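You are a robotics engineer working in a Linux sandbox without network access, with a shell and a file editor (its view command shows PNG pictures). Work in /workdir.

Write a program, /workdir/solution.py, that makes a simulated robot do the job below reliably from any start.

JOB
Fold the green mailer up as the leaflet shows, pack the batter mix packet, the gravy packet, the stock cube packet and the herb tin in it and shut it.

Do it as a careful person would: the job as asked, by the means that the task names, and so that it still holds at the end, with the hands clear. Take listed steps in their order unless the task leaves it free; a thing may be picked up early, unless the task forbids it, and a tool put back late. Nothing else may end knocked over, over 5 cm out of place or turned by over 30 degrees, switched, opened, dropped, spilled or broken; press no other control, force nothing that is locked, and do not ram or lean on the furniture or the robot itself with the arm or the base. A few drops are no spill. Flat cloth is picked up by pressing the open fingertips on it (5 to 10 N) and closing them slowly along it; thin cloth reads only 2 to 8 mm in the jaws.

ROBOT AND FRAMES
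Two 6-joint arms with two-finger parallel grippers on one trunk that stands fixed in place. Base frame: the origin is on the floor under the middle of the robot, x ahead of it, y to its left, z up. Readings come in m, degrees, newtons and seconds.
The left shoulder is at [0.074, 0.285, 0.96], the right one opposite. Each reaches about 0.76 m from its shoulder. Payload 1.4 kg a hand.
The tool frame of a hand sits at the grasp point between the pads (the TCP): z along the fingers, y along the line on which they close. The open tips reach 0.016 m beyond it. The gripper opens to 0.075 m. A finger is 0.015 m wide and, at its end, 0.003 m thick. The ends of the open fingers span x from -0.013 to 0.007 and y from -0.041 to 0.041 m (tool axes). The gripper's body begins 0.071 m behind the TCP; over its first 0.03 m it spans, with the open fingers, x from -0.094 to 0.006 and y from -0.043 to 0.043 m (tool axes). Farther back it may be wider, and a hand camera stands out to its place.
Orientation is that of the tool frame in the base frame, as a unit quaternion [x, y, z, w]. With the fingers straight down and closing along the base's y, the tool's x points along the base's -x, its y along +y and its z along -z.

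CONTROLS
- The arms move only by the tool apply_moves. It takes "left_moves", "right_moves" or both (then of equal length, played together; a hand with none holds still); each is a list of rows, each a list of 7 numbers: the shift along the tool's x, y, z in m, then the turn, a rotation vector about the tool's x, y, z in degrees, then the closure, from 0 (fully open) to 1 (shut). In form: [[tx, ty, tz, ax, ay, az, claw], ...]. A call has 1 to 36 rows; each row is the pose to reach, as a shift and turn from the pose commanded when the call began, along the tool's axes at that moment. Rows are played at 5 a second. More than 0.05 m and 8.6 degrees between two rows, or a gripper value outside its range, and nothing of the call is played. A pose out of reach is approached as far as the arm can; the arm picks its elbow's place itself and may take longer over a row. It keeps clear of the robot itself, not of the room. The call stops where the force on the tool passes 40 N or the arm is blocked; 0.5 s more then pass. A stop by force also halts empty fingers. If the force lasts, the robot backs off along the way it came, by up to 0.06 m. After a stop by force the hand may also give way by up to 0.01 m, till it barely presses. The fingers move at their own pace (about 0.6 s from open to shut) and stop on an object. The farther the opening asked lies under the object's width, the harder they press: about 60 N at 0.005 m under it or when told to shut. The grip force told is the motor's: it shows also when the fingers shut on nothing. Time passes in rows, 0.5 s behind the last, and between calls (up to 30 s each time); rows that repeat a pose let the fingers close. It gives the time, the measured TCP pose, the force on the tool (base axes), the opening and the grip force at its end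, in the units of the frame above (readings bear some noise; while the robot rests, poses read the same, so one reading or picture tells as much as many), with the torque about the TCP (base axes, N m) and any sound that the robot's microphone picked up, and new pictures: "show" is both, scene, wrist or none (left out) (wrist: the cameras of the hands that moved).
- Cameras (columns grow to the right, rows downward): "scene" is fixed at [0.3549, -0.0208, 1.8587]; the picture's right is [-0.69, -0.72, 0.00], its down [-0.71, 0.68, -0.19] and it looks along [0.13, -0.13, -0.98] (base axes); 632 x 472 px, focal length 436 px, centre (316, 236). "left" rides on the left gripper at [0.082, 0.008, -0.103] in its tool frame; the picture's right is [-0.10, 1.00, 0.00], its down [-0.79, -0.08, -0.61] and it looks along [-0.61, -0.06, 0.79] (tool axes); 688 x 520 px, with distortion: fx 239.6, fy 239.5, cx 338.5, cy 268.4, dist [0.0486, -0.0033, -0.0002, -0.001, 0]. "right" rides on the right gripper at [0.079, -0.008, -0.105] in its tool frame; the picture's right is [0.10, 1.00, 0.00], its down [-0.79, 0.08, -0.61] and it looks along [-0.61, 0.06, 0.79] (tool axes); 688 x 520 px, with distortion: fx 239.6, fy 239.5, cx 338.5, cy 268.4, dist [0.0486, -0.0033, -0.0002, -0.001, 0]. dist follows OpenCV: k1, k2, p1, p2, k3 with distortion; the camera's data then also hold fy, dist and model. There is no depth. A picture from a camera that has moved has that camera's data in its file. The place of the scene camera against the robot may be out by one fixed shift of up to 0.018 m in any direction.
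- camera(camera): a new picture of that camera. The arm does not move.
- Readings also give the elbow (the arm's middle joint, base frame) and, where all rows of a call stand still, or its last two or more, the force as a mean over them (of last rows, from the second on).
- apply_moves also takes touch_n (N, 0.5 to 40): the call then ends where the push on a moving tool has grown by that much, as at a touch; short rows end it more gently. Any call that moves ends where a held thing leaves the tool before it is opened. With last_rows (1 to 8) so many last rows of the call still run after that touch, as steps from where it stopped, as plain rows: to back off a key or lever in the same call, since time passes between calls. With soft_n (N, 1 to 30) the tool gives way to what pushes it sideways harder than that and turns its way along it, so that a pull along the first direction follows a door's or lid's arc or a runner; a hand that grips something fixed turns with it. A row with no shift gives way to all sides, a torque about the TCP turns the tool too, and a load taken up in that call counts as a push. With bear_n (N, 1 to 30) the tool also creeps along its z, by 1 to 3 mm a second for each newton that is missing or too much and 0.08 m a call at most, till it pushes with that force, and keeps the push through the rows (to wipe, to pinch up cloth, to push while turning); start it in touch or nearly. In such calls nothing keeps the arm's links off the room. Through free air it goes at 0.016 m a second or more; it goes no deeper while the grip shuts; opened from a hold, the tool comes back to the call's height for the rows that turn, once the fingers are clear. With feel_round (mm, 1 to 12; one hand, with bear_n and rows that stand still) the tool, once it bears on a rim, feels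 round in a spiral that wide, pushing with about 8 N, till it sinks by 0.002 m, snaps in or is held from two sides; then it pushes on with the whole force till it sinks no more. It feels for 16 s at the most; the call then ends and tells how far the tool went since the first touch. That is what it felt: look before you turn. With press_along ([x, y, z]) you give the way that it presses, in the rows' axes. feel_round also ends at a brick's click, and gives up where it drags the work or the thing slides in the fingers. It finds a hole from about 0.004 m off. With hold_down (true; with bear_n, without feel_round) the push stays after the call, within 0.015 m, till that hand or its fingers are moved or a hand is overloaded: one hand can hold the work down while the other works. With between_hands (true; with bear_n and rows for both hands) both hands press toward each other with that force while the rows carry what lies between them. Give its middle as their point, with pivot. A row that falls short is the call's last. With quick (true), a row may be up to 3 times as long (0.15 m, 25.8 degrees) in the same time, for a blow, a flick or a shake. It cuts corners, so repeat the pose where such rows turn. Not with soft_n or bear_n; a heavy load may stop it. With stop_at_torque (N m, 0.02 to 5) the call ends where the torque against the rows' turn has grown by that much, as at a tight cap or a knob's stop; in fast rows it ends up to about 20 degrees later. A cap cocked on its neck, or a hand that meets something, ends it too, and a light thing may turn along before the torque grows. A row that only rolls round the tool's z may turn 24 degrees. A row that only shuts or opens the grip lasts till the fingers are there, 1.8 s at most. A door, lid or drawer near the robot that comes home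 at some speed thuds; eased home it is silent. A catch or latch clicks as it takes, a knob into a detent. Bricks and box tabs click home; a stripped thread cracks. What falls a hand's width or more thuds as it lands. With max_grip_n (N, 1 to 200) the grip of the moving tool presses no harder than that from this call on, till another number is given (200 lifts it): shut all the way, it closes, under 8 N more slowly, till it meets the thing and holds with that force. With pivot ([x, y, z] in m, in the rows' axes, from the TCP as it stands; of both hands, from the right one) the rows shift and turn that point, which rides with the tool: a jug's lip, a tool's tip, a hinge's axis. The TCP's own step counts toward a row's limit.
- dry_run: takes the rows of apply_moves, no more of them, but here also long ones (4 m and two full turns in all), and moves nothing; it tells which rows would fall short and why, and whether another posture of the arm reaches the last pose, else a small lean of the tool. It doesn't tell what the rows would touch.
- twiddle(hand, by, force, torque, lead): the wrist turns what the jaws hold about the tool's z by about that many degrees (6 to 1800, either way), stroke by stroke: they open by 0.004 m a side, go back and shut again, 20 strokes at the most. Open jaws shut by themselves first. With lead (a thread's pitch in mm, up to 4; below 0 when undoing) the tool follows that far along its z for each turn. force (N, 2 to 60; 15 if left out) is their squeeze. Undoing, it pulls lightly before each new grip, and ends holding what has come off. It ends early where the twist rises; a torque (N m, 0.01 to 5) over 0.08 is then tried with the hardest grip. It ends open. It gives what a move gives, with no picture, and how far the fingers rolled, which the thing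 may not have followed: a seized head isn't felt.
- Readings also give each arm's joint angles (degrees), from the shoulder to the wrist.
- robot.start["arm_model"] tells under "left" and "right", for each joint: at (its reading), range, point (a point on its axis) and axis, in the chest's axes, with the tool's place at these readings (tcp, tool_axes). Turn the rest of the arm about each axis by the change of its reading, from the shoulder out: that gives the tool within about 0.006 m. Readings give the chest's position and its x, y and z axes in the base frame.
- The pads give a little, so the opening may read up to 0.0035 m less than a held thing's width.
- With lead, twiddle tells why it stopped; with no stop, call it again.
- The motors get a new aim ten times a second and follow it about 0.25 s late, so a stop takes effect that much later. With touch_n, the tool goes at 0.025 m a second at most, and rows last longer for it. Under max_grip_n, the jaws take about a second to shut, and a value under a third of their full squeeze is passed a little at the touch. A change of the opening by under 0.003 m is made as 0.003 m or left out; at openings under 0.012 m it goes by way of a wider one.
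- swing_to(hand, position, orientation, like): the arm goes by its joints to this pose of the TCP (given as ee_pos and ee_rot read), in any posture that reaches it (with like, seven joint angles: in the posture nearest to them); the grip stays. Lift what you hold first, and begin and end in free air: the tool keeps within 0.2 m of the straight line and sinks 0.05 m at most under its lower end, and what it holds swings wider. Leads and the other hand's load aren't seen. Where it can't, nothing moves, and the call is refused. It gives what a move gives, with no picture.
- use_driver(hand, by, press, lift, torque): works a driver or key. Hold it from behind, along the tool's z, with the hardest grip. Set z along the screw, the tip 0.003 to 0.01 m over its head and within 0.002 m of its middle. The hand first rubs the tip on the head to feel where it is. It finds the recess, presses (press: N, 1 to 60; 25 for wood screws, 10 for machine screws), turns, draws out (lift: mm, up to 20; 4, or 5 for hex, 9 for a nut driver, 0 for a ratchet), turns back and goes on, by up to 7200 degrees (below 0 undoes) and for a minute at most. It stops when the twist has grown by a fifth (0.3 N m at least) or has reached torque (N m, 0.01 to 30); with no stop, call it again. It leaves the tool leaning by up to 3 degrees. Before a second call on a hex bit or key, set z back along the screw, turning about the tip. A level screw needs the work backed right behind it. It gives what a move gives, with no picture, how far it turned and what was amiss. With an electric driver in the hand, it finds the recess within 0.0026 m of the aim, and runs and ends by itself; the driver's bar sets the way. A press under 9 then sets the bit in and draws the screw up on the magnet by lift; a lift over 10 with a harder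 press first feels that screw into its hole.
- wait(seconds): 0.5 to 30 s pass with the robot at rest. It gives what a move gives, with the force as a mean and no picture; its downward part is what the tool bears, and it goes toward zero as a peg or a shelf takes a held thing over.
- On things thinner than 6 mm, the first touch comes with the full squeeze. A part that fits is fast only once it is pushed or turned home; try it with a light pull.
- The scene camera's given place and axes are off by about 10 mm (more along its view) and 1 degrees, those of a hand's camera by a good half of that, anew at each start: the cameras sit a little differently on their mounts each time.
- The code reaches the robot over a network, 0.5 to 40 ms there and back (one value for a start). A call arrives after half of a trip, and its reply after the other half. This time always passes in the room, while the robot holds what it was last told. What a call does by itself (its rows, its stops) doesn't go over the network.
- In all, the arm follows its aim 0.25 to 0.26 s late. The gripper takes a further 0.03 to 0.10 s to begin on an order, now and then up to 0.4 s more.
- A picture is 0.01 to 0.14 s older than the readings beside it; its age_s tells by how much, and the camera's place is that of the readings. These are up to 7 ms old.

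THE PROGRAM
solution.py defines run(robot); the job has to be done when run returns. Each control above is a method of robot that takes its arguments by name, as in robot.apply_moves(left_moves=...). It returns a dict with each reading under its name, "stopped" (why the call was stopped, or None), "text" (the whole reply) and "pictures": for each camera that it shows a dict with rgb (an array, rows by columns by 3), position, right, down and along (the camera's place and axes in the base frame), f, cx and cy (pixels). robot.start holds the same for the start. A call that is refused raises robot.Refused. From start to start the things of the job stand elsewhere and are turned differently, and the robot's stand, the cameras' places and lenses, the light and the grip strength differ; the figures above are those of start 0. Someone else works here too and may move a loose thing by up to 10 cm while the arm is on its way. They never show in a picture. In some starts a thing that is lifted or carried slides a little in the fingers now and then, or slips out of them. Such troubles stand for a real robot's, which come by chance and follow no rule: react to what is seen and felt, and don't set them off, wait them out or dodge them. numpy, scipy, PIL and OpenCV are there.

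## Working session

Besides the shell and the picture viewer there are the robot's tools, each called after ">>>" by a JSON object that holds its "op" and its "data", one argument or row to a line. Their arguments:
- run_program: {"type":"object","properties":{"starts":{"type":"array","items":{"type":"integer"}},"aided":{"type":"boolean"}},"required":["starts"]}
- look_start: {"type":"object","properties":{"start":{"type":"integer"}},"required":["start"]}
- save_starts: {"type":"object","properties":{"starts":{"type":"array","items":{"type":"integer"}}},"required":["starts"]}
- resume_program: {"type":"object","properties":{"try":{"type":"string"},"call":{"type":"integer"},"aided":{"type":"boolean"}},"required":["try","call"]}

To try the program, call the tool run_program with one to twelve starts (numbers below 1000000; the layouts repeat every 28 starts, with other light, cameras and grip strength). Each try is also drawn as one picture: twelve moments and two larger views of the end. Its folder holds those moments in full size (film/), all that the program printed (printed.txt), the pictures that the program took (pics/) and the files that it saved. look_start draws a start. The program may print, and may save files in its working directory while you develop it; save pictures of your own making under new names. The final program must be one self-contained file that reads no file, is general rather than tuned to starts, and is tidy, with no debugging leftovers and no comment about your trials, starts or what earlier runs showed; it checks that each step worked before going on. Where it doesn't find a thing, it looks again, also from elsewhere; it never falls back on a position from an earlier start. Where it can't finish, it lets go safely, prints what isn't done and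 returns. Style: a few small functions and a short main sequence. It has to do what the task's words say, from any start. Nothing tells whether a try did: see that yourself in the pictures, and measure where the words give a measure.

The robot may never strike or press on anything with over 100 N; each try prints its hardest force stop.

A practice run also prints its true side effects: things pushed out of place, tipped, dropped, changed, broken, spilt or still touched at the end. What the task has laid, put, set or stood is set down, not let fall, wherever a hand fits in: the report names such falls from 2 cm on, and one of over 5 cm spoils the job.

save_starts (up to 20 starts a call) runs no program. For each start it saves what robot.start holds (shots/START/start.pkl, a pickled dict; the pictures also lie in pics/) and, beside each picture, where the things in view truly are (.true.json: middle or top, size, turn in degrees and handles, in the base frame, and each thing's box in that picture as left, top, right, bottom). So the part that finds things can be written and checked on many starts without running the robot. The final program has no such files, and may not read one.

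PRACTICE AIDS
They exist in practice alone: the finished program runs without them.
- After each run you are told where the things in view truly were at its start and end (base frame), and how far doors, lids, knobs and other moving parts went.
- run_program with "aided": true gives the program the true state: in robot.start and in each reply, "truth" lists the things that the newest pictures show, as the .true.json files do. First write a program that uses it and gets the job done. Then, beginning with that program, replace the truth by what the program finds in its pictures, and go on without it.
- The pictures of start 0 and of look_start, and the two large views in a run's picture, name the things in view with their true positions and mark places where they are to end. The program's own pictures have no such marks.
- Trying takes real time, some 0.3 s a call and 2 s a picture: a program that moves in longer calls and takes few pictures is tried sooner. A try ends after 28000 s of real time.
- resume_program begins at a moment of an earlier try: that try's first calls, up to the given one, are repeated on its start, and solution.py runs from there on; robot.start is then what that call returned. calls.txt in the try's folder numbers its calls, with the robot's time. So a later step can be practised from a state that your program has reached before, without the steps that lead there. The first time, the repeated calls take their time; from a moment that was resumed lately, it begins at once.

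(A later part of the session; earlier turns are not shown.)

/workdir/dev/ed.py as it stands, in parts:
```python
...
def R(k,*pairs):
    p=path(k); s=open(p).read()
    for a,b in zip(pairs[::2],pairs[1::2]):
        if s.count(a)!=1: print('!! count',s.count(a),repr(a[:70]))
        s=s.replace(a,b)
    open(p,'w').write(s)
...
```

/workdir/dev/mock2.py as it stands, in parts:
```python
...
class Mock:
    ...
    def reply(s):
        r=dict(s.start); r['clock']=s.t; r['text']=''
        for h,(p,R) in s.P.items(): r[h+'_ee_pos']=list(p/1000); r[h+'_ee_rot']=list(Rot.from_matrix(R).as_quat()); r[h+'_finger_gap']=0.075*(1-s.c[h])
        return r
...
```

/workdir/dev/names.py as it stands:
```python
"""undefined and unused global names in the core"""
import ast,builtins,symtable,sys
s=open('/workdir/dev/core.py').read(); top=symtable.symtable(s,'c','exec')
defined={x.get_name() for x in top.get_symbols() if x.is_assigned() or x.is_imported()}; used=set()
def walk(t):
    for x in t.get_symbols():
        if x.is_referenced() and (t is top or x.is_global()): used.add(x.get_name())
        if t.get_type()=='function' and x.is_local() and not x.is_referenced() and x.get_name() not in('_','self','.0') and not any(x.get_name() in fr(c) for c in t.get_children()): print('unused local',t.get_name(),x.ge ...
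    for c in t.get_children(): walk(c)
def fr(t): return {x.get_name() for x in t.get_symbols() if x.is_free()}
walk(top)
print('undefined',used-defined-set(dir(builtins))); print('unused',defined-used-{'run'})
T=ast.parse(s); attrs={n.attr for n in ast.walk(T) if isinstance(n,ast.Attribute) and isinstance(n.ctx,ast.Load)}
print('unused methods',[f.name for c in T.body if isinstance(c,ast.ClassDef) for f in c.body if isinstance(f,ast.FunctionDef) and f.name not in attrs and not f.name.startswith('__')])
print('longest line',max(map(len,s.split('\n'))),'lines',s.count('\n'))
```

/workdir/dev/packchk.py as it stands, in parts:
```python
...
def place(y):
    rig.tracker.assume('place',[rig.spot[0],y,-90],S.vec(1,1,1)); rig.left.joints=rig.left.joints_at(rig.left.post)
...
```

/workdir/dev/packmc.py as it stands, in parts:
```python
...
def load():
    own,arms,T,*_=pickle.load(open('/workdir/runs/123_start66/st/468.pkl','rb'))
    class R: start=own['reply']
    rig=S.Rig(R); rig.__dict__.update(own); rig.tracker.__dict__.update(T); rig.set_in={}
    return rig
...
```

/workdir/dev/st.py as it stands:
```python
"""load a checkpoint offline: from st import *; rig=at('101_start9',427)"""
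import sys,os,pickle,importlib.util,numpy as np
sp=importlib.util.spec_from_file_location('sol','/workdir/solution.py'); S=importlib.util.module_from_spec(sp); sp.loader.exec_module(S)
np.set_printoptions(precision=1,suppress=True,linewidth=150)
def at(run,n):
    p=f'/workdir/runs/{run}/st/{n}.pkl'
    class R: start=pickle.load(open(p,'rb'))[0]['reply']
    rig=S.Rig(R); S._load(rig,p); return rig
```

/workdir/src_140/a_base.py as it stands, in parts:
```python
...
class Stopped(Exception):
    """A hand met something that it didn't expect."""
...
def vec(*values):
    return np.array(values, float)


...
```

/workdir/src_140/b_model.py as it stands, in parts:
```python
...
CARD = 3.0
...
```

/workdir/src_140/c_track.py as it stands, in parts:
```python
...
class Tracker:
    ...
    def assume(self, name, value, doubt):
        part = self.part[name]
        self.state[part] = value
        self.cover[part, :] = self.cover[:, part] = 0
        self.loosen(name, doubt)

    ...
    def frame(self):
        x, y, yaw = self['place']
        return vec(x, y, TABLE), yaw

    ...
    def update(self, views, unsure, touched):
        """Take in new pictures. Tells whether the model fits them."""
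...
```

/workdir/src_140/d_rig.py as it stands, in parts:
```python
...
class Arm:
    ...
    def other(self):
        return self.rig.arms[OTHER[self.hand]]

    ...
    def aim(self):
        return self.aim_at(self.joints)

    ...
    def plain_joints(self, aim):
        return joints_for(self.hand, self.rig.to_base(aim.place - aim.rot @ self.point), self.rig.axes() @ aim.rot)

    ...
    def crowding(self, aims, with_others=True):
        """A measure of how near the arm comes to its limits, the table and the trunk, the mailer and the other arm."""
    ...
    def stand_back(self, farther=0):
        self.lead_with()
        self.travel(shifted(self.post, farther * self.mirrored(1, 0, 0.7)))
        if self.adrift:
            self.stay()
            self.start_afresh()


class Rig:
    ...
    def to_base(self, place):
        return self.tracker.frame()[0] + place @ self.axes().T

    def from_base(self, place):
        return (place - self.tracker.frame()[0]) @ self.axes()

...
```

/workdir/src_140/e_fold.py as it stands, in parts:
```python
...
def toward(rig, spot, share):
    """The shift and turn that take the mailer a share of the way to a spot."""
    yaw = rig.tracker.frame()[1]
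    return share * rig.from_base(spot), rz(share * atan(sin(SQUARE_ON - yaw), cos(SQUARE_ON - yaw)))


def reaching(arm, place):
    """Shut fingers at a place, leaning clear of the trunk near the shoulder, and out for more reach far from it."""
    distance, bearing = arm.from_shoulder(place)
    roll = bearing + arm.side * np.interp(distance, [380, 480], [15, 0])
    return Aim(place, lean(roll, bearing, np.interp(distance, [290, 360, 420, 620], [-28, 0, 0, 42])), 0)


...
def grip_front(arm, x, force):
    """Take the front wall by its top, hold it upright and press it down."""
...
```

```bash
cd /workdir && grep -n "touch_down" src/*.py; cat > dev/t4.py <<'E'
from st import *
for run,n in (('140_start145',18),('137_start141',18),('140_start145',46)):
    rig=at(run,n); print(run,rig.tracker.frame(),rig.spot)
    def at_(arm, notch, clear, height, share=0):
        shift, rot = S.toward(rig, rig.spot, share)
        return S.reaching(arm, shift + rot @ S.vec(*notch + clear * np.sign(notch), height))
    for pair in S.NOTCHES:
        d=dict(zip(rig.arms.values(),pair))
        print('  ',pair.tolist(),[round(arm.crowding([at_(arm, notch, 15, 50, share) for share in (0, 0.5, 1)], False)) for arm, notch in d.items()],[rig.to_base(at_(arm,notch,14,0).place)[:2].round() for arm,notch in d.items()])
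E
cd dev; python3 t4.py; cd ..; grep -hE " touch_down " runs/1[34]*/log.txt | awk '{print $3, $4}' | sed -E 's/l\(//; s/^(-?[0-9]+) (-?[0-9]+)/\1 \2/' | awk '{print int(($1-5)/20)*20, int($2/40)*40}' | sort | uniq -c | sort -rn | head
```

```text
src/e_fold.py:117:def touch_down(rig, aims):
src/e_fold.py:146:    table = touch_down(rig, {arm: at(arm, notch, 14, 0) for arm, notch in notches.items()})
src/e_fold.py:239:    touch_down(rig, {arm: Aim(vec(-161, 208, 0))})
140_start145 (array([444.9, 139.4, 740. ]), np.float64(-122.85521910653677)) [385. 180. 740.]
   [[-171.0, 69.0], [171.0, -69.0]] [8, 6] [array([615., 250.]), array([275.,  29.])]
   [[-171.0, -69.0], [171.0, 69.0]] [8, 7] [array([476., 340.]), array([414., -61.])]
   [[-100.0, 261.0], [171.0, -69.0]] [434, 6] [array([738.,  86.]), array([275.,  29.])]
   [[-171.0, -69.0], [100.0, 261.0]] [8, 426] [array([476., 340.]), array([ 614., -106.])]
137_start141 (array([422.5, 124.7, 740. ]), np.float64(-109.83261439291742)) [385. 196. 740.]
   [[-171.0, 69.0], [171.0, -69.0]] [7, 6] [array([563., 271.]), array([282., -21.])]
   [[-171.0, -69.0], [171.0, 69.0]] [9, 7] [array([407., 327.]), array([438., -77.])]
   [[-100.0, 261.0], [171.0, -69.0]] [412, 6] [array([720., 139.]), array([282., -21.])]
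   [[-171.0, -69.0], [100.0, 261.0]] [9, 435] [array([407., 327.]), array([642., -76.])]
140_start145 (array([368.8, 181.9, 740. ]), np.float64(-93.45909611323344)) [385. 180. 740.]
   [[-171.0, 69.0], [171.0, -69.0]] [6, 6] [array([463., 362.]), array([275.,   2.])]
   [[-171.0, -69.0], [171.0, 69.0]] [12, 7] [array([297., 372.]), array([441.,  -8.])]
   [[-100.0, 261.0], [171.0, -69.0]] [15, 6] [array([650., 279.]), array([275.,   2.])]
   [[-171.0, -69.0], [100.0, 261.0]] [12, 1220] [array([297., 372.]), array([636.,  52.])]
    126 -180 80
    120 -160 200
     46 -180 -80
      6 -100 240
      4 -180 40
```

```bash
cd /workdir && cat > dev/t4.py <<'E'
from st import *
import json,glob
rig=at('140_start145',18)
for s in range(28):
    T={}
    for f in glob.glob(f'/workdir/shots/{s}/**/*.true.json',recursive=True):
        d=json.load(open(f)); d=d if isinstance(d,list) else d.get('things',d); T.update({t['name']:t for t in d})
    m=T.get('green mailer')
    if not m: print(s,'-'); continue
    rig.tracker.assume('place',[m['centre'][0]*1000,m['centre'][1]*1000,m['yaw']],S.vec(1,1,1))
    def at_(arm, notch, clear, height, share=0):
        shift, rot = S.toward(rig, rig.spot, share)
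        return S.reaching(arm, shift + rot @ S.vec(*notch + clear * np.sign(notch), height))
    c=[];x=[]
    for pair in S.NOTCHES:
        d=dict(zip(rig.arms.values(),pair))
        c.append(round(sum(arm.crowding([at_(arm, notch, 15, 50, share) for share in (0, 0.5, 1)], False) for arm, notch in d.items())))
        x.append(round(min(rig.to_base(at_(arm,notch,14,0).place)[0] for arm,notch in d.items())))
    a,b=np.argmin(c),np.argmin(np.array(c)+np.maximum(310-np.array(x),0)/2)
    print(s,c,x,a,b,'CHANGED' if a!=b else '')
E
cd dev; python3 t4.py
```

```text
0 [12, 20, 24, 1294] [363, 343, 363, 343] 0 0 
1 [13, 17, 64, 438] [277, 398, 277, 398] 0 1 CHANGED
2 [528, 15, 539, 433] [223, 356, 223, 446] 1 1 
3 [12, 22, 23, 1389] [347, 315, 347, 315] 0 0 
4 [16, 2620, 16, 3888] [216, 105, 380, 105] 0 2 CHANGED
5 [14, 15, 447, 434] [275, 411, 275, 487] 0 1 CHANGED
6 [145, 16, 156, 435] [235, 381, 235, 409] 1 1 
7 [362, 16, 624, 434] [254, 356, 254, 530] 1 1 
8 [15, 19, 18, 833] [256, 185, 256, 185] 0 0 
9 [15, 143, 18, 991] [275, 173, 275, 173] 0 0 
10 [12, 19, 21, 1252] [288, 282, 288, 282] 0 0 
11 [53, 18, 59, 438] [213, 226, 213, 226] 1 1 
12 [16, 17, 430, 1232] [294, 436, 294, 484] 0 1 CHANGED
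13 [15, 429, 18, 1574] [356, 256, 528, 256] 0 0 
14 [2956, 18, 2962, 436] [137, 287, 137, 299] 1 1 
15 [12, 19, 20, 1247] [259, 279, 259, 279] 0 1 CHANGED
16 [3933, 59, 3942, 430] [133, 233, 133, 405] 1 1 
17 [15, 90, 18, 907] [265, 176, 265, 176] 0 0 
18 [12, 20, 20, 1292] [305, 273, 305, 273] 0 0 
19 [15, 2619, 16, 3856] [281, 133, 301, 133] 0 2 CHANGED
20 [12, 19, 19, 835] [247, 267, 247, 267] 0 1 CHANGED
21 [13, 18, 24, 455] [297, 368, 297, 368] 0 1 CHANGED
22 [18, 483, 20, 1698] [297, 221, 447, 221] 0 2 CHANGED
23 [18, 16, 861, 432] [281, 364, 281, 522] 1 1 
24 [12, 17, 24, 831] [268, 389, 268, 389] 0 1 CHANGED
25 [13, 23, 198, 1509] [398, 359, 398, 359] 0 0 
26 [14, 22, 17, 1381] [353, 216, 423, 216] 0 0 
27 [12, 19, 19, 1275] [326, 255, 326, 255] 0 0 
```

```bash
cd /workdir/dev && grep -n "contact_force" ../src/*.py; cat > e1.py <<'E'
from ed import *
R('e','''NOTCHES = vec(''','''def note_table_edge(rig, arm):
    """Bear in mind where a fingertip found no table, and stop if that is news."""
    edge = rig.to_base(arm.aim().place)[0]
    if edge > rig.table_edge:
        rig.table_edge = edge + 10
        raise Stopped("a fingertip came down past the table's edge")


NOTCHES = vec(''','''    notches = min((dict(zip(rig.arms.values(), pair)) for pair in NOTCHES), key=lambda notches: sum(
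        arm.crowding([at(arm, notch, 15, 50, share) for share in (0, 0.5, 1)], False) for arm, notch in notches.items()))
''','''    def awkwardness(arm, notch):
        aims = [at(arm, notch, 15, 50, share) for share in (0, 0.5, 1)]
        return arm.crowding(aims, False) + 300 * (rig.to_base(aims[0].place)[0] < rig.table_edge)

    pair = min(NOTCHES, key=lambda pair: sum(map(awkwardness, rig.arms.values(), pair)))
    notches = dict(zip(rig.arms.values(), pair))
''','''    ahead = dict.fromkeys(notches, vec(0, 0, 0))
''','''    for arm in notches:
        if arm.felt_support() < 4:
            note_table_edge(rig, arm)
            table[arm] = 2 * CARD
    ahead = dict.fromkeys(notches, vec(0, 0, 0))
''','''    arm.other.stand_back()
    grip_front(arm, 40, 3)''','''    arm.other.stand_back(max(arm.other.side * rig.from_base(spot)[0] - 100, 0))
    grip_front(arm, 40, 3)''')
R('d','''    def from_shoulder(self, place):''','''    def felt_support(self):
        return self.rig.reply[self.hand + '_contact_force'][2]

    def from_shoulder(self, place):''','''        self.spot, self.listening_to, self.clicks, self.set_in = None, None, Counter(), {}
''','''        self.spot, self.table_edge = None, 0
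        self.listening_to, self.clicks, self.set_in = None, Counter(), {}
''')
R('f','''    A wrist rolled far inward is shunned, since on the way there its camera sweeps past the lid.''','''    Beside the mailer, a wrist rolled far inward is shunned: on the way there its camera sweeps past the lid.''',
'''max(arm.plain_joints(aim)[5] - 50, 0)''','''max(arm.plain_joints(aim)[5] - 50, 0) * (place[1] > -60)''')
E
python3 e1.py; bash mk.sh "STOP=r'^(?!slide|lift_front|pack).* 4\$'"; python3 names.py | tail -4; sed -n '/^def note_table_edge/,/^def carry_mailer/p' ../src/e_fold.py; cd ..; bash dev/seg.sh 140_start180 640 720 'bear_down' | cut -c1-150 | head -40; bash dev/seg.sh 140_start180 935 1000 'bear_down' | cut -c1-150 | head -40
```

```text
undefined set()
unused {'bound', 'name'}
unused methods []
longest line 132 lines 2005
def note_table_edge(rig, arm):
    """Bear in mind where a fingertip found no table, and stop if that is news."""
    edge = rig.to_base(arm.aim().place)[0]
    if edge > rig.table_edge:
        rig.table_edge = edge + 10
        raise Stopped("a fingertip came down past the table's edge")


NOTCHES = vec(((-171, 69), (171, -69)), ((-171, -69), (171, 69)), ((-100, 261), (171, -69)), ((-171, -69), (100, 261)))


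def slide_blank(rig, effort):
    """Catch the flat blank between two fingertips in opposite notches, and slide it to its spot.

    A fingertip that trails wedges itself against the table, so it is led higher the more it trails.
    """
    def at(arm, notch, clear, height, share=0):
        shift, rot = toward(rig, rig.spot, share)
        return reaching(arm, shift + rot @ vec(*notch + clear * np.sign(notch), height))

    def lead(share, **options):
        rot = toward(rig, rig.spot, share)[1]
        rig.move({arm: [shifted(at(arm, notch, 0, table[arm], share), ahead[arm])._replace(
            force=rot @ vec(*-1.5 * np.sign(notch), -2.5))] for arm, notch in notches.items()}, **options)

    def awkwardness(arm, notch):
        aims = [at(arm, notch, 15, 50, share) for share in (0, 0.5, 1)]
        return arm.crowding(aims, False) + 300 * (rig.to_base(aims[0].place)[0] < rig.table_edge)

    pair = min(NOTCHES, key=lambda pair: sum(map(awkwardness, rig.arms.values(), pair)))
    notches = dict(zip(rig.arms.values(), pair))
    for arm, notch in notches.items():
        arm.travel(at(arm, notch, 14, 80))
    rig.look()
    table = touch_down(rig, {arm: at(arm, notch, 14, 0) for arm, notch in notches.items()})
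    for arm in notches:
        if arm.felt_support() < 4:
            note_table_edge(rig, arm)
            table[arm] = 2 * CARD
    ahead = dict.fromkeys(notches, vec(0, 0, 0))
    lead(0, step=5)
    way = max(np.linalg.norm(at(arm, notch, 0, 0, 1).place[:2] - notch) for arm, notch in notches.items())
    for share in np.minimum(np.arange(20, way + 70, 20) / way, 1):
        lead(share, step=7, hold=0)
        for arm in notches:
            lag = (arm.aim().place - arm.felt_place()) * LEVEL
            ahead[arm] = np.clip(0.4 * ahead[arm] + 0.5 * lag, -20, 20)
            ahead[arm][2] = 0.2 * max(np.linalg.norm(lag) - 12, 0)
    rig.move({arm: [at(arm, notch, 4, 12, 1)._replace(force=NO_FORCE), at(arm, notch, 10, 60, 1)]
              for arm, notch in notches.items()}, step=16, force_step=1.5, hold=0)
    rig.tracker.assume('place', [*rig.spot[:2], SQUARE_ON], vec(10, 10, 3))


def carry_mailer(rig, spot, effort):
#643 carry_mailer l(23 -64 45) e(1 4 2) F(-1 -1 0) g2 M+(60 4 2 t1) 
#646 withdraw<carry_mailer l(-39 -61 118) e(1 6 0) F(0 -1 0) g30 M+(-1 -2 0 t0) 
#648 travel<stand_back r(200 -37 150) e(0 3 0) F(-2 1 0) g33 
#651 LOOK slr 0.74 at(377 107 -90)
#652 travel<carry_in r(194 -15 106) e(4 -5 -4) F(1 -2 0) g33 
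#653 travel<carry_in r(-14 9 100) e(3 -3 -7) F(2 -2 -1) g33 
#654 LOOK r 0.67 d(0 2 0)
#658 lower r(-39 30 42) e(-3 2 2) F(4 -2 0) g33 
#663 lower r(-48 36 8) e(-4 1 4) F(2 -2 2) g33 
#666 withdraw<set_down r(-20 16 100) e(-4 4 2) F(-3 3 1) g43 
#671 LOOK slr 0.81 at(376 107 -90)
#673 LOOK r 0.78 d(0 1 0)
#673 FIND r stock 0.94/0.77 at(-58 30 22 0)
PACK #673 stock False true(-54 32 11 y-5 t0)
== #673 pack_item stock 1 t=907
#675 LOOK r 0.79 d(0 0 0)
#675 FIND r stock 0.95/0.78 at(-58 30 22 0)
#677 FIND r stock 0.93/0.81 at(-57 30 22 -5)
#681 lower r(-49 26 39) e(-1 0 -1) F(1 -2 0) g51 
#686 lower r(-56 30 6) e(1 0 2) F(3 -2 2) g51 M+(-2 3 -2 t0) 
#687 pick_up r(-60 33 11) e(-3 3 3) F(3 -3 0) g51 M+(-1 2 0 t0) 
#688 grip r(-64 36 17) e(-7 6 8) F(-2 2 1) g33
#689 pick_up r(-26 14 94) e(-1 -1 -3) F(-3 2 0) g33 
#690 travel<carry_in r(-28 -16 105) e(-3 -6 -5) F(-3 2 0) g33 
#691 travel<carry_in r(-12 8 105) e(4 -4 -2) F(2 -2 0) g33 
#692 LOOK r 0.55 d(0 0 0)
#695 LOOK slr 0.69 at(385 109 -91)
#699 lower r(-39 30 43) e(-2 1 2) F(3 -3 0) g33 
#704 lower r(-46 36 15) e(-2 1 11) F(5 -3 7) g33 
#707 withdraw<set_down r(-20 17 101) e(-3 6 3) F(-4 2 1) g43 
#712 LOOK slr 0.78 at(381 110 -93)
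#714 LOOK r 0.71 d(0 0 -1)
#714 FIND r stock 0.94/0.75 at(-39 32 22 0)
PACK #714 stock True true(-36 34 11 y-4 t0)
== #714 pack_item batte 0 t=947
#716 FIND r batte 0.97/0.81 at(227 25 25 22)
== #716 carry_mailer 0 t=950
#719 LOOK l 0.83 d(1 3 0)
#935 grip_front r(72 -66 37) e(0 1 -4) F(-2 1 11) g2 
#937 LOOK l 0.57 d(-10 -1 1)
#940 crease_wing l(-120 74 135) e(-1 2 0) F(-2 0 1) g46 
#941 grip l(-119 72 135) e(0 0 0) F(-2 0 1) g2
#947 crease_wing l(-103 53 139) e(-5 5 4) F(-5 5 0) g2 LW=85 
#948 crease_wing l(-114 58 135) e(-3 5 -1) F(-1 -2 0) g2 LW=50 
#951 withdraw<crease_wing l(-136 31 181) e(-2 4 -4) F(1 -1 -1) g30 B=90 Tk=-9 LW=43 
#953 LOOK l 0.83 d(9 6 -1)
#955 fold_flap l(-148 73 130) e(0 -3 -1) F(-2 2 -1) g0 M+(2 0 0 t0) 
#963 fold_flap l(-64 63 128) e(0 -4 -6) F(-1 -3 0) g0 Lid=-5 LW=151 
#965 fold_flap l(-111 37 128) e(-6 5 -3) F(1 -3 0) g0 LW=88 
#966 fold_flap l(-128 8 196) e(-2 2 -4) F(0 -1 0) g0 
#969 withdraw<fold_flaps r(65 -59 119) e(-4 6 3) F(0 0 -1) g30 Lid=-1 
#974 LOOK slr 0.73 at(396 179 -90) Tk~-0/-9 LW~83/87
== #974 fold_flaps left 1 t=1299
#976 LOOK r 0.91 d(2 1 1)
#979 grip_front r(71 -66 42) e(-1 1 0) F(0 -1 1) g38 
#980 grip r(70 -66 41) e(-2 1 0) F(0 0 3) g3 M+(0 2 -1 t0)
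#981 grip_front r(71 -66 40) e(-1 1 -2) F(-1 0 8) g3 
#983 LOOK l 0.93 d(0 3 1)
#985 fold_flap l(-139 42 131) e(0 0 -1) F(0 -1 1) g0 
#993 fold_flap l(-64 69 128) e(-1 -3 -5) F(0 -3 0) g0 Lid=-6 LW=164 
#995 fold_flap l(-110 38 129) e(-6 5 -3) F(1 -2 0) g0 Lid=-1 LW=97 
#996 fold_flap l(-128 12 197) e(-2 4 -5) F(0 0 -1) g0 
```

>>> {"op": "run_program", "data": {
  "starts": [169,145,177,160,156,159,161,162,163,164,165,167],
  "aided": true
}}

```text
start 169: the program ran to its end; ended at 1357 s after 996 calls; force stops 0; side effects: none; picture: runs/141_start169/film.png
truly, at the start (base frame, m): green mailer middle [0.416, 0.127, 0.741], turned -109.0 degrees; batter mix packet middle [0.386, -0.205, 0.755], turned 83.0 degrees; green mailer inside top [0.42, 0.126, 0.743], turned -109.0 degrees; gravy packet middle [0.459, -0.218, 0.754], turned 78.0 degrees; stock cube packet middle [0.532, -0.231, 0.753], turned 82.0 degrees; herb tin middle [0.605, -0.245, 0.754], turned 77.0 degrees; green mailer right front ear middle [0.279, 0.032, 0.741], turned to -0.0 degrees (shut 90.0, open 0.0); green mailer right outer wall middle [0.37, -0.006, 0.741], turned to 0.0 degrees (shut 90.0, open 0.0); green mailer front wall middle [0.323, 0.16, 0.741], turned to 0.0 degrees (shut 90.0, open 0.0); green mailer right wall top middle [0.358, -0.04, 0.741], turned to 0.0 degrees (shut 90.0, open 0.0); green mailer right inner wall middle [0.346, -0.073, 0.741], turned to 0.0 degrees (shut 90.0, open 0.0); small steel tray middle [0.492, -0.224, 0.746], turned 80.0 degrees; green mailer right back ear middle [0.464, -0.033, 0.741], turned to 0.0 degrees (shut 90.0, open 0.0); green mailer back wall middle [0.51, 0.094, 0.741], turned to -0.0 degrees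 (shut 90.0, open 0.0); green mailer left front ear middle [0.368, 0.287, 0.741], turned to -0.0 degrees (shut 90.0, open 0.0); green mailer right lid wing middle [0.563, -0.053, 0.741], turned to 0.0 degrees (shut 90.0, open 0.0)
truly, at the end (base frame, m): green mailer left wall top middle [0.386, 0.3, 0.807], turned to 81.2 degrees (shut 90.0, open 0.0); green mailer left outer wall middle [0.386, 0.303, 0.774], turned to 89.6 degrees (shut 90.0, open 0.0); green mailer left lid wing middle [0.386, 0.292, 0.78], turned to 89.1 degrees (shut 90.0, open 0.0); green mailer left inner wall middle [0.386, 0.296, 0.776], turned to 98.1 degrees (shut 90.0, open 0.0); green mailer right wall top middle [0.394, 0.09, 0.806], turned to 92.9 degrees (shut 90.0, open 0.0); green mailer right outer wall middle [0.394, 0.087, 0.774], turned to 89.6 degrees (shut 90.0, open 0.0); green mailer right lid wing middle [0.394, 0.098, 0.78], turned to 89.1 degrees (shut 90.0, open 0.0); green mailer right inner wall middle [0.394, 0.094, 0.774], turned to 86.5 degrees (shut 90.0, open 0.0); green mailer lid middle [0.39, 0.195, 0.804], turned to 90.9 degrees (shut 90.0, open 0.0); green mailer front wall middle [0.323, 0.192, 0.774], turned to 89.2 degrees (shut 90.0, open 0.0); green mailer tuck flap middle [0.326, 0.193, 0.773], turned to 88.8 degrees (shut 90.0, open 0.0); green mailer back wall middle [0.456, 0.198, 0.774], turned to 91.2 degrees (shut 90.0, open 0.0); small steel tray middle [0.492, -0.224, 0.746], turned 80.0 degrees
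truly, parts that move: green mailer right front ear turns from 90 (shut) to 0 (open) degrees: -0 at the start, -53.2 to 155 on the way, 89.6 at the end; green mailer right outer wall turns from 90 (shut) to 0 (open) degrees: 0 at the start, 0 to 90.4 on the way, 89.6 at the end; green mailer front wall turns from 90 (shut) to 0 (open) degrees: 0 at the start, 0 to 153.6 on the way, 89.2 at the end; green mailer right wall top turns from 90 (shut) to 0 (open) degrees: 0 at the start, -1.1 to 98.4 on the way, 92.9 at the end; green mailer right inner wall turns from 90 (shut) to 0 (open) degrees: 0 at the start, -0.9 to 107 on the way, 86.5 at the end; green mailer right back ear turns from 90 (shut) to 0 (open) degrees: 0 at the start, -26.3 to 153.4 on the way, 90 at the end; green mailer back wall turns from 90 (shut) to 0 (open) degrees: -0 at the start, -0 to 147.2 on the way, 91.2 at the end; green mailer left front ear turns from 90 (shut) to 0 (open) degrees: -0 at the start, -53.2 to 156.7 on the way, 89.6 at the end
Stopped in slide_blank: a fingertip came down past the table's edge
== #996 END t=1357 real=2527

start 145: the program ran to its end; ended at 1333 s after 983 calls; force stops 0; side effects: none; picture: runs/141_start145/film.png
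truly, at the start (base frame, m): green mailer middle [0.449, 0.132, 0.741], turned -125.0 degrees; batter mix packet middle [0.492, -0.162, 0.755], turned -18.0 degrees; green mailer inside top [0.453, 0.13, 0.743], turned -125.0 degrees; gravy packet middle [0.465, -0.231, 0.754], turned -23.0 degrees; stock cube packet middle [0.438, -0.3, 0.753], turned -19.0 degrees; herb tin middle [0.412, -0.369, 0.754], turned -24.0 degrees; green mailer right front ear middle [0.292, 0.077, 0.741], turned to -0.0 degrees (shut 90.0, open 0.0); small steel tray middle [0.453, -0.263, 0.746], turned -21.0 degrees; green mailer right inner wall middle [0.329, -0.043, 0.741], turned to 0.0 degrees (shut 90.0, open 0.0); green mailer right outer wall middle [0.369, 0.016, 0.741], turned to 0.0 degrees (shut 90.0, open 0.0); green mailer right wall top middle [0.349, -0.014, 0.741], turned to 0.0 degrees (shut 90.0, open 0.0); green mailer front wall middle [0.368, 0.188, 0.741], turned to 0.0 degrees (shut 90.0, open 0.0); green mailer right back ear middle [0.453, -0.034, 0.741], turned to 0.0 degrees (shut 90.0, open 0.0); green mailer right lid wing middle [0.543, -0.08, 0.741], turned to 0.0 degrees (shut 90.0, open 0.0); green mailer back wall middle [0.531, 0.076, 0.741], turned to -0.0 degrees (shut 90.0, open 0.0); green mailer left front ear middle [0.445, 0.299, 0.741], turned to -0.0 degrees (shut 90.0, open 0.0)
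truly, at the end (base frame, m): green mailer left wall top middle [0.372, 0.273, 0.807], turned to 85.6 degrees (shut 90.0, open 0.0); green mailer left outer wall middle [0.372, 0.276, 0.774], turned to 89.6 degrees (shut 90.0, open 0.0); green mailer left lid wing middle [0.371, 0.265, 0.78], turned to 89.1 degrees (shut 90.0, open 0.0); green mailer left inner wall middle [0.372, 0.269, 0.775], turned to 93.8 degrees (shut 90.0, open 0.0); green mailer right wall top middle [0.364, 0.062, 0.807], turned to 80.6 degrees (shut 90.0, open 0.0); green mailer right outer wall middle [0.364, 0.059, 0.774], turned to 89.6 degrees (shut 90.0, open 0.0); green mailer right inner wall middle [0.364, 0.066, 0.776], turned to 98.6 degrees (shut 90.0, open 0.0); green mailer right lid wing middle [0.364, 0.07, 0.78], turned to 89.1 degrees (shut 90.0, open 0.0); green mailer lid middle [0.368, 0.167, 0.804], turned to 90.9 degrees (shut 90.0, open 0.0); green mailer front wall middle [0.301, 0.17, 0.774], turned to 89.2 degrees (shut 90.0, open 0.0); green mailer tuck flap middle [0.304, 0.17, 0.773], turned to 88.8 degrees (shut 90.0, open 0.0); green mailer back wall middle [0.434, 0.165, 0.774], turned to 91.2 degrees (shut 90.0, open 0.0); small steel tray middle [0.453, -0.263, 0.746], turned -21.0 degrees
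truly, parts that move: green mailer right front ear turns from 90 (shut) to 0 (open) degrees: -0 at the start, -63.7 to 152.1 on the way, 89.6 at the end; green mailer right inner wall turns from 90 (shut) to 0 (open) degrees: 0 at the start, -0.6 to 110.6 on the way, 98.6 at the end; green mailer right outer wall turns from 90 (shut) to 0 (open) degrees: 0 at the start, 0 to 90.4 on the way, 89.6 at the end; green mailer right wall top turns from 90 (shut) to 0 (open) degrees: 0 at the start, -0.8 to 98.1 on the way, 80.6 at the end; green mailer front wall turns from 90 (shut) to 0 (open) degrees: 0 at the start, 0 to 156.8 on the way, 89.2 at the end; green mailer right back ear turns from 90 (shut) to 0 (open) degrees: 0 at the start, -56.8 to 150.6 on the way, 90 at the end; green mailer right lid wing turns from 90 (shut) to 0 (open) degrees: 0 at the start, -0.1 to 153.3 on the way, 89.1 at the end; green mailer back wall turns from 90 (shut) to 0 (open) degrees: -0 at the start, -0.1 to 156.5 on the way, 91.2 at the end
Stopped in slide_blank: a fingertip came down past the table's edge
== #983 END t=1332 real=2383

start 177: the program ran to its end; ended at 1289 s after 921 calls; force stops 0; side effects: none; picture: runs/141_start177/film.png
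truly, at the start (base frame, m): green mailer middle [0.304, 0.133, 0.741], turned -74.0 degrees; batter mix packet middle [0.22, -0.234, 0.755], turned 101.0 degrees; green mailer inside top [0.307, 0.134, 0.743], turned -74.0 degrees; gravy packet middle [0.293, -0.224, 0.754], turned 96.0 degrees; stock cube packet middle [0.366, -0.213, 0.753], turned 100.0 degrees; herb tin middle [0.44, -0.202, 0.754], turned 95.0 degrees; small steel tray middle [0.327, -0.219, 0.746], turned 98.0 degrees; green mailer front wall middle [0.209, 0.105, 0.741], turned to 0.0 degrees (shut 90.0, open 0.0); green mailer right front ear middle [0.248, -0.024, 0.741], turned to -0.0 degrees (shut 90.0, open 0.0); green mailer right outer wall middle [0.343, -0.003, 0.741], turned to 0.0 degrees (shut 90.0, open 0.0); green mailer right wall top middle [0.353, -0.037, 0.741], turned to 0.0 degrees (shut 90.0, open 0.0); green mailer right inner wall middle [0.363, -0.071, 0.741], turned to 0.0 degrees (shut 90.0, open 0.0); green mailer back wall middle [0.399, 0.161, 0.741], turned to -0.0 degrees (shut 90.0, open 0.0); green mailer right back ear middle [0.435, 0.031, 0.741], turned to 0.0 degrees (shut 90.0, open 0.0); green mailer left front ear middle [0.172, 0.234, 0.741], turned to -0.0 degrees (shut 90.0, open 0.0); green mailer left outer wall middle [0.264, 0.268, 0.741], turned to 0.0 degrees (shut 90.0, open 0.0)
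truly, at the end (base frame, m): green mailer left wall top middle [0.383, 0.305, 0.807], turned to 81.8 degrees (shut 90.0, open 0.0); green mailer left outer wall middle [0.383, 0.308, 0.774], turned to 89.6 degrees (shut 90.0, open 0.0); green mailer left lid wing middle [0.383, 0.297, 0.78], turned to 89.1 degrees (shut 90.0, open 0.0); green mailer left inner wall middle [0.383, 0.301, 0.775], turned to 97.5 degrees (shut 90.0, open 0.0); green mailer right wall top middle [0.394, 0.095, 0.807], turned to 85.2 degrees (shut 90.0, open 0.0); green mailer right outer wall middle [0.394, 0.092, 0.774], turned to 89.6 degrees (shut 90.0, open 0.0); green mailer right inner wall middle [0.394, 0.099, 0.775], turned to 94.1 degrees (shut 90.0, open 0.0); green mailer right lid wing middle [0.393, 0.103, 0.78], turned to 90.6 degrees (shut 90.0, open 0.0); green mailer lid middle [0.389, 0.2, 0.804], turned to 90.9 degrees (shut 90.0, open 0.0); small steel tray middle [0.327, -0.218, 0.746], turned 98.0 degrees; green mailer front wall middle [0.322, 0.196, 0.774], turned to 89.2 degrees (shut 90.0, open 0.0); green mailer tuck flap middle [0.325, 0.197, 0.773], turned to 88.8 degrees (shut 90.0, open 0.0); green mailer back wall middle [0.454, 0.204, 0.774], turned to 91.2 degrees (shut 90.0, open 0.0)
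truly, parts that move: green mailer front wall turns from 90 (shut) to 0 (open) degrees: 0 at the start, 0 to 147.5 on the way, 89.2 at the end; green mailer right front ear turns from 90 (shut) to 0 (open) degrees: -0 at the start, -29.2 to 157.9 on the way, 89.6 at the end; green mailer right outer wall turns from 90 (shut) to 0 (open) degrees: 0 at the start, 0 to 90.4 on the way, 89.6 at the end; green mailer right wall top turns from 90 (shut) to 0 (open) degrees: 0 at the start, -1.3 to 98.1 on the way, 85.2 at the end; green mailer right inner wall turns from 90 (shut) to 0 (open) degrees: 0 at the start, -1.1 to 110.6 on the way, 94.1 at the end; green mailer back wall turns from 90 (shut) to 0 (open) degrees: -0 at the start, -0 to 148.8 on the way, 91.2 at the end; green mailer right back ear turns from 90 (shut) to 0 (open) degrees: 0 at the start, -29.7 to 155 on the way, 90 at the end; green mailer left front ear turns from 90 (shut) to 0 (open) degrees: -0 at the start, -29.2 to 152.9 on the way, 89.6 at the end
== #921 END t=1288 real=2415

start 160: the program ran to its end; ended at 1321 s after 960 calls; force stops 0; side effects: none; picture: runs/141_start160/film.png
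truly, at the start (base frame, m): green mailer middle [0.34, 0.195, 0.741], turned -93.0 degrees; batter mix packet middle [0.244, -0.121, 0.755], turned -1.0 degrees; green mailer inside top [0.344, 0.195, 0.743], turned -93.0 degrees; gravy packet middle [0.239, -0.195, 0.754], turned -7.0 degrees; stock cube packet middle [0.233, -0.269, 0.753], turned -2.0 degrees; herb tin middle [0.227, -0.343, 0.754], turned -8.0 degrees; green mailer right outer wall middle [0.333, 0.054, 0.741], turned to 0.0 degrees (shut 90.0, open 0.0); green mailer right wall top middle [0.331, 0.019, 0.741], turned to 0.0 degrees (shut 90.0, open 0.0); green mailer right front ear middle [0.235, 0.066, 0.741], turned to -0.0 degrees (shut 90.0, open 0.0); green mailer right inner wall middle [0.329, -0.017, 0.741], turned to 0.0 degrees (shut 90.0, open 0.0); green mailer right back ear middle [0.431, 0.055, 0.741], turned to 0.0 degrees (shut 90.0, open 0.0); green mailer front wall middle [0.242, 0.201, 0.741], turned to 0.0 degrees (shut 90.0, open 0.0); green mailer back wall middle [0.439, 0.19, 0.741], turned to -0.0 degrees (shut 90.0, open 0.0); small steel tray middle [0.236, -0.229, 0.746], turned -5.0 degrees; green mailer right lid wing middle [0.531, 0.063, 0.741], turned to 0.0 degrees (shut 90.0, open 0.0); green mailer lid middle [0.537, 0.184, 0.741], turned to 0.0 degrees (shut 90.0, open 0.0)
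truly, at the end (base frame, m): green mailer left wall top middle [0.387, 0.292, 0.807], turned to 83.3 degrees (shut 90.0, open 0.0); green mailer left outer wall middle [0.387, 0.295, 0.774], turned to 89.6 degrees (shut 90.0, open 0.0); green mailer left lid wing middle [0.387, 0.284, 0.78], turned to 89.1 degrees (shut 90.0, open 0.0); green mailer left inner wall middle [0.387, 0.288, 0.775], turned to 96.0 degrees (shut 90.0, open 0.0); green mailer right wall top middle [0.395, 0.082, 0.807], turned to 81.7 degrees (shut 90.0, open 0.0); green mailer right outer wall middle [0.395, 0.078, 0.774], turned to 89.6 degrees (shut 90.0, open 0.0); green mailer right inner wall middle [0.395, 0.085, 0.775], turned to 97.6 degrees (shut 90.0, open 0.0); green mailer right lid wing middle [0.394, 0.09, 0.78], turned to 91.3 degrees (shut 90.0, open 0.0); green mailer lid middle [0.391, 0.187, 0.804], turned to 90.9 degrees (shut 90.0, open 0.0); green mailer front wall middle [0.324, 0.184, 0.774], turned to 89.2 degrees (shut 90.0, open 0.0); green mailer tuck flap middle [0.327, 0.184, 0.773], turned to 88.8 degrees (shut 90.0, open 0.0); green mailer back wall middle [0.457, 0.189, 0.774], turned to 91.2 degrees (shut 90.0, open 0.0); small steel tray middle [0.236, -0.229, 0.746], turned -5.0 degrees
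truly, parts that move: green mailer right outer wall turns from 90 (shut) to 0 (open) degrees: 0 at the start, 0 to 90.4 on the way, 89.6 at the end; green mailer right wall top turns from 90 (shut) to 0 (open) degrees: 0 at the start, 0 to 99.7 on the way, 81.7 at the end; green mailer right front ear turns from 90 (shut) to 0 (open) degrees: -0 at the start, -55.1 to 153.4 on the way, 89.6 at the end; green mailer right inner wall turns from 90 (shut) to 0 (open) degrees: 0 at the start, 0 to 110.4 on the way, 97.6 at the end; green mailer right back ear turns from 90 (shut) to 0 (open) degrees: 0 at the start, -58.2 to 154.5 on the way, 89.6 at the end; green mailer front wall turns from 90 (shut) to 0 (open) degrees: 0 at the start, 0 to 155.3 on the way, 89.2 at the end; green mailer back wall turns from 90 (shut) to 0 (open) degrees: -0 at the start, -0 to 156.8 on the way, 91.2 at the end; green mailer right lid wing turns from 90 (shut) to 0 (open) degrees: 0 at the start, -2.7 to 158.7 on the way, 91.3 at the end
== #960 END t=1321 real=2417

start 156: the program ran to its end; ended at 1237 s after 909 calls; force stops 0; side effects: none; picture: runs/141_start156/film.png
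truly, at the start (base frame, m): green mailer middle [0.331, 0.18, 0.741], turned -143.0 degrees; batter mix packet middle [0.404, -0.259, 0.755], turned 94.0 degrees; green mailer inside top [0.333, 0.177, 0.743], turned -143.0 degrees; gravy packet middle [0.478, -0.258, 0.754], turned 89.0 degrees; stock cube packet middle [0.552, -0.256, 0.753], turned 93.0 degrees; herb tin middle [0.626, -0.255, 0.754], turned 88.0 degrees; green mailer right back ear middle [0.281, 0.021, 0.741], turned to 0.0 degrees (shut 90.0, open 0.0); green mailer right outer wall middle [0.218, 0.096, 0.741], turned to -0.0 degrees (shut 90.0, open 0.0); green mailer right wall top middle [0.189, 0.075, 0.741], turned to -0.0 degrees (shut 90.0, open 0.0); green mailer right inner wall middle [0.16, 0.054, 0.741], turned to -0.0 degrees (shut 90.0, open 0.0); green mailer right lid wing middle [0.351, -0.051, 0.741], turned to 0.0 degrees (shut 90.0, open 0.0); green mailer back wall middle [0.39, 0.1, 0.741], turned to -0.0 degrees (shut 90.0, open 0.0); green mailer right front ear middle [0.164, 0.178, 0.741], turned to -0.0 degrees (shut 90.0, open 0.0); green mailer lid middle [0.448, 0.022, 0.741], turned to 0.0 degrees (shut 90.0, open 0.0); green mailer front wall middle [0.272, 0.259, 0.741], turned to 0.0 degrees (shut 90.0, open 0.0); green mailer tuck flap middle [0.504, -0.053, 0.741], turned to -0.0 degrees (shut 90.0, open 0.0)
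truly, at the end (base frame, m): green mailer left wall top middle [0.395, 0.293, 0.807], turned to 83.7 degrees (shut 90.0, open 0.0); green mailer left outer wall middle [0.395, 0.297, 0.774], turned to 89.6 degrees (shut 90.0, open 0.0); green mailer left lid wing middle [0.395, 0.286, 0.78], turned to 89.1 degrees (shut 90.0, open 0.0); green mailer left inner wall middle [0.395, 0.29, 0.775], turned to 95.6 degrees (shut 90.0, open 0.0); green mailer right wall top middle [0.397, 0.083, 0.807], turned to 87.2 degrees (shut 90.0, open 0.0); green mailer right outer wall middle [0.397, 0.08, 0.774], turned to 89.6 degrees (shut 90.0, open 0.0); green mailer right lid wing middle [0.397, 0.091, 0.78], turned to 89.2 degrees (shut 90.0, open 0.0); green mailer right inner wall middle [0.397, 0.087, 0.775], turned to 92.1 degrees (shut 90.0, open 0.0); green mailer lid middle [0.396, 0.188, 0.804], turned to 90.9 degrees (shut 90.0, open 0.0); green mailer front wall middle [0.329, 0.188, 0.774], turned to 89.2 degrees (shut 90.0, open 0.0); green mailer tuck flap middle [0.332, 0.188, 0.773], turned to 88.8 degrees (shut 90.0, open 0.0); green mailer back wall middle [0.462, 0.189, 0.774], turned to 91.2 degrees (shut 90.0, open 0.0); small steel tray middle [0.512, -0.257, 0.746], turned 91.0 degrees
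truly, parts that move: green mailer right back ear turns from 90 (shut) to 0 (open) degrees: 0 at the start, -32.4 to 152.3 on the way, 90 at the end; green mailer right outer wall turns from 90 (shut) to 0 (open) degrees: -0 at the start, -0 to 90.4 on the way, 89.6 at the end; green mailer right wall top turns from 90 (shut) to 0 (open) degrees: -0 at the start, -1.3 to 98.6 on the way, 87.2 at the end; green mailer right inner wall turns from 90 (shut) to 0 (open) degrees: -0 at the start, -1.1 to 104.5 on the way, 92.1 at the end; green mailer right lid wing turns from 90 (shut) to 0 (open) degrees: 0 at the start, -0.2 to 154.9 on the way, 89.2 at the end; green mailer back wall turns from 90 (shut) to 0 (open) degrees: -0 at the start, -0 to 149.6 on the way, 91.2 at the end; green mailer right front ear turns from 90 (shut) to 0 (open) degrees: -0 at the start, -47.6 to 158.4 on the way, 89.6 at the end; green mailer lid turns from 90 (shut) to 0 (open) degrees: 0 at the start, -7.3 to 90.9 on the way, 90.9 at the end
== #909 END t=1237 real=2304

start 159: the program ran to its end; ended at 1254 s after 933 calls; force stops 0; side effects: none; picture: runs/141_start159/film.png
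truly, at the start (base frame, m): green mailer middle [0.291, 0.134, 0.741], turned -63.0 degrees; batter mix packet middle [0.263, -0.238, 0.755], turned 90.0 degrees; green mailer inside top [0.295, 0.136, 0.743], turned -63.0 degrees; gravy packet middle [0.337, -0.242, 0.754], turned 85.0 degrees; stock cube packet middle [0.411, -0.245, 0.753], turned 89.0 degrees; herb tin middle [0.485, -0.249, 0.754], turned 84.0 degrees; green mailer front wall middle [0.203, 0.089, 0.741], turned to 0.0 degrees (shut 90.0, open 0.0); green mailer right front ear middle [0.265, -0.031, 0.741], turned to -0.0 degrees (shut 90.0, open 0.0); green mailer right outer wall middle [0.355, 0.008, 0.741], turned to 0.0 degrees (shut 90.0, open 0.0); green mailer right wall top middle [0.371, -0.024, 0.741], turned to 0.0 degrees (shut 90.0, open 0.0); green mailer right inner wall middle [0.388, -0.055, 0.741], turned to 0.0 degrees (shut 90.0, open 0.0); green mailer back wall middle [0.379, 0.179, 0.741], turned to -0.0 degrees (shut 90.0, open 0.0); green mailer right back ear middle [0.439, 0.058, 0.741], turned to 0.0 degrees (shut 90.0, open 0.0); small steel tray middle [0.371, -0.243, 0.746], turned 87.0 degrees; green mailer left front ear middle [0.143, 0.21, 0.741], turned to -0.0 degrees (shut 90.0, open 0.0); green mailer left outer wall middle [0.227, 0.26, 0.741], turned to 0.0 degrees (shut 90.0, open 0.0)
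truly, at the end (base frame, m): green mailer left wall top middle [0.372, 0.306, 0.807], turned to 84.0 degrees (shut 90.0, open 0.0); green mailer left outer wall middle [0.372, 0.31, 0.774], turned to 89.6 degrees (shut 90.0, open 0.0); green mailer left lid wing middle [0.371, 0.299, 0.78], turned to 89.1 degrees (shut 90.0, open 0.0); green mailer left inner wall middle [0.371, 0.303, 0.775], turned to 95.3 degrees (shut 90.0, open 0.0); green mailer right wall top middle [0.351, 0.097, 0.807], turned to 82.6 degrees (shut 90.0, open 0.0); green mailer right outer wall middle [0.351, 0.094, 0.774], turned to 89.6 degrees (shut 90.0, open 0.0); green mailer right inner wall middle [0.352, 0.101, 0.775], turned to 96.8 degrees (shut 90.0, open 0.0); green mailer right lid wing middle [0.352, 0.105, 0.78], turned to 89.1 degrees (shut 90.0, open 0.0); green mailer lid middle [0.362, 0.202, 0.804], turned to 90.9 degrees (shut 90.0, open 0.0); green mailer front wall middle [0.295, 0.208, 0.774], turned to 89.2 degrees (shut 90.0, open 0.0); green mailer tuck flap middle [0.298, 0.208, 0.773], turned to 88.8 degrees (shut 90.0, open 0.0); green mailer back wall middle [0.427, 0.195, 0.774], turned to 91.2 degrees (shut 90.0, open 0.0); small steel tray middle [0.371, -0.243, 0.746], turned 87.0 degrees
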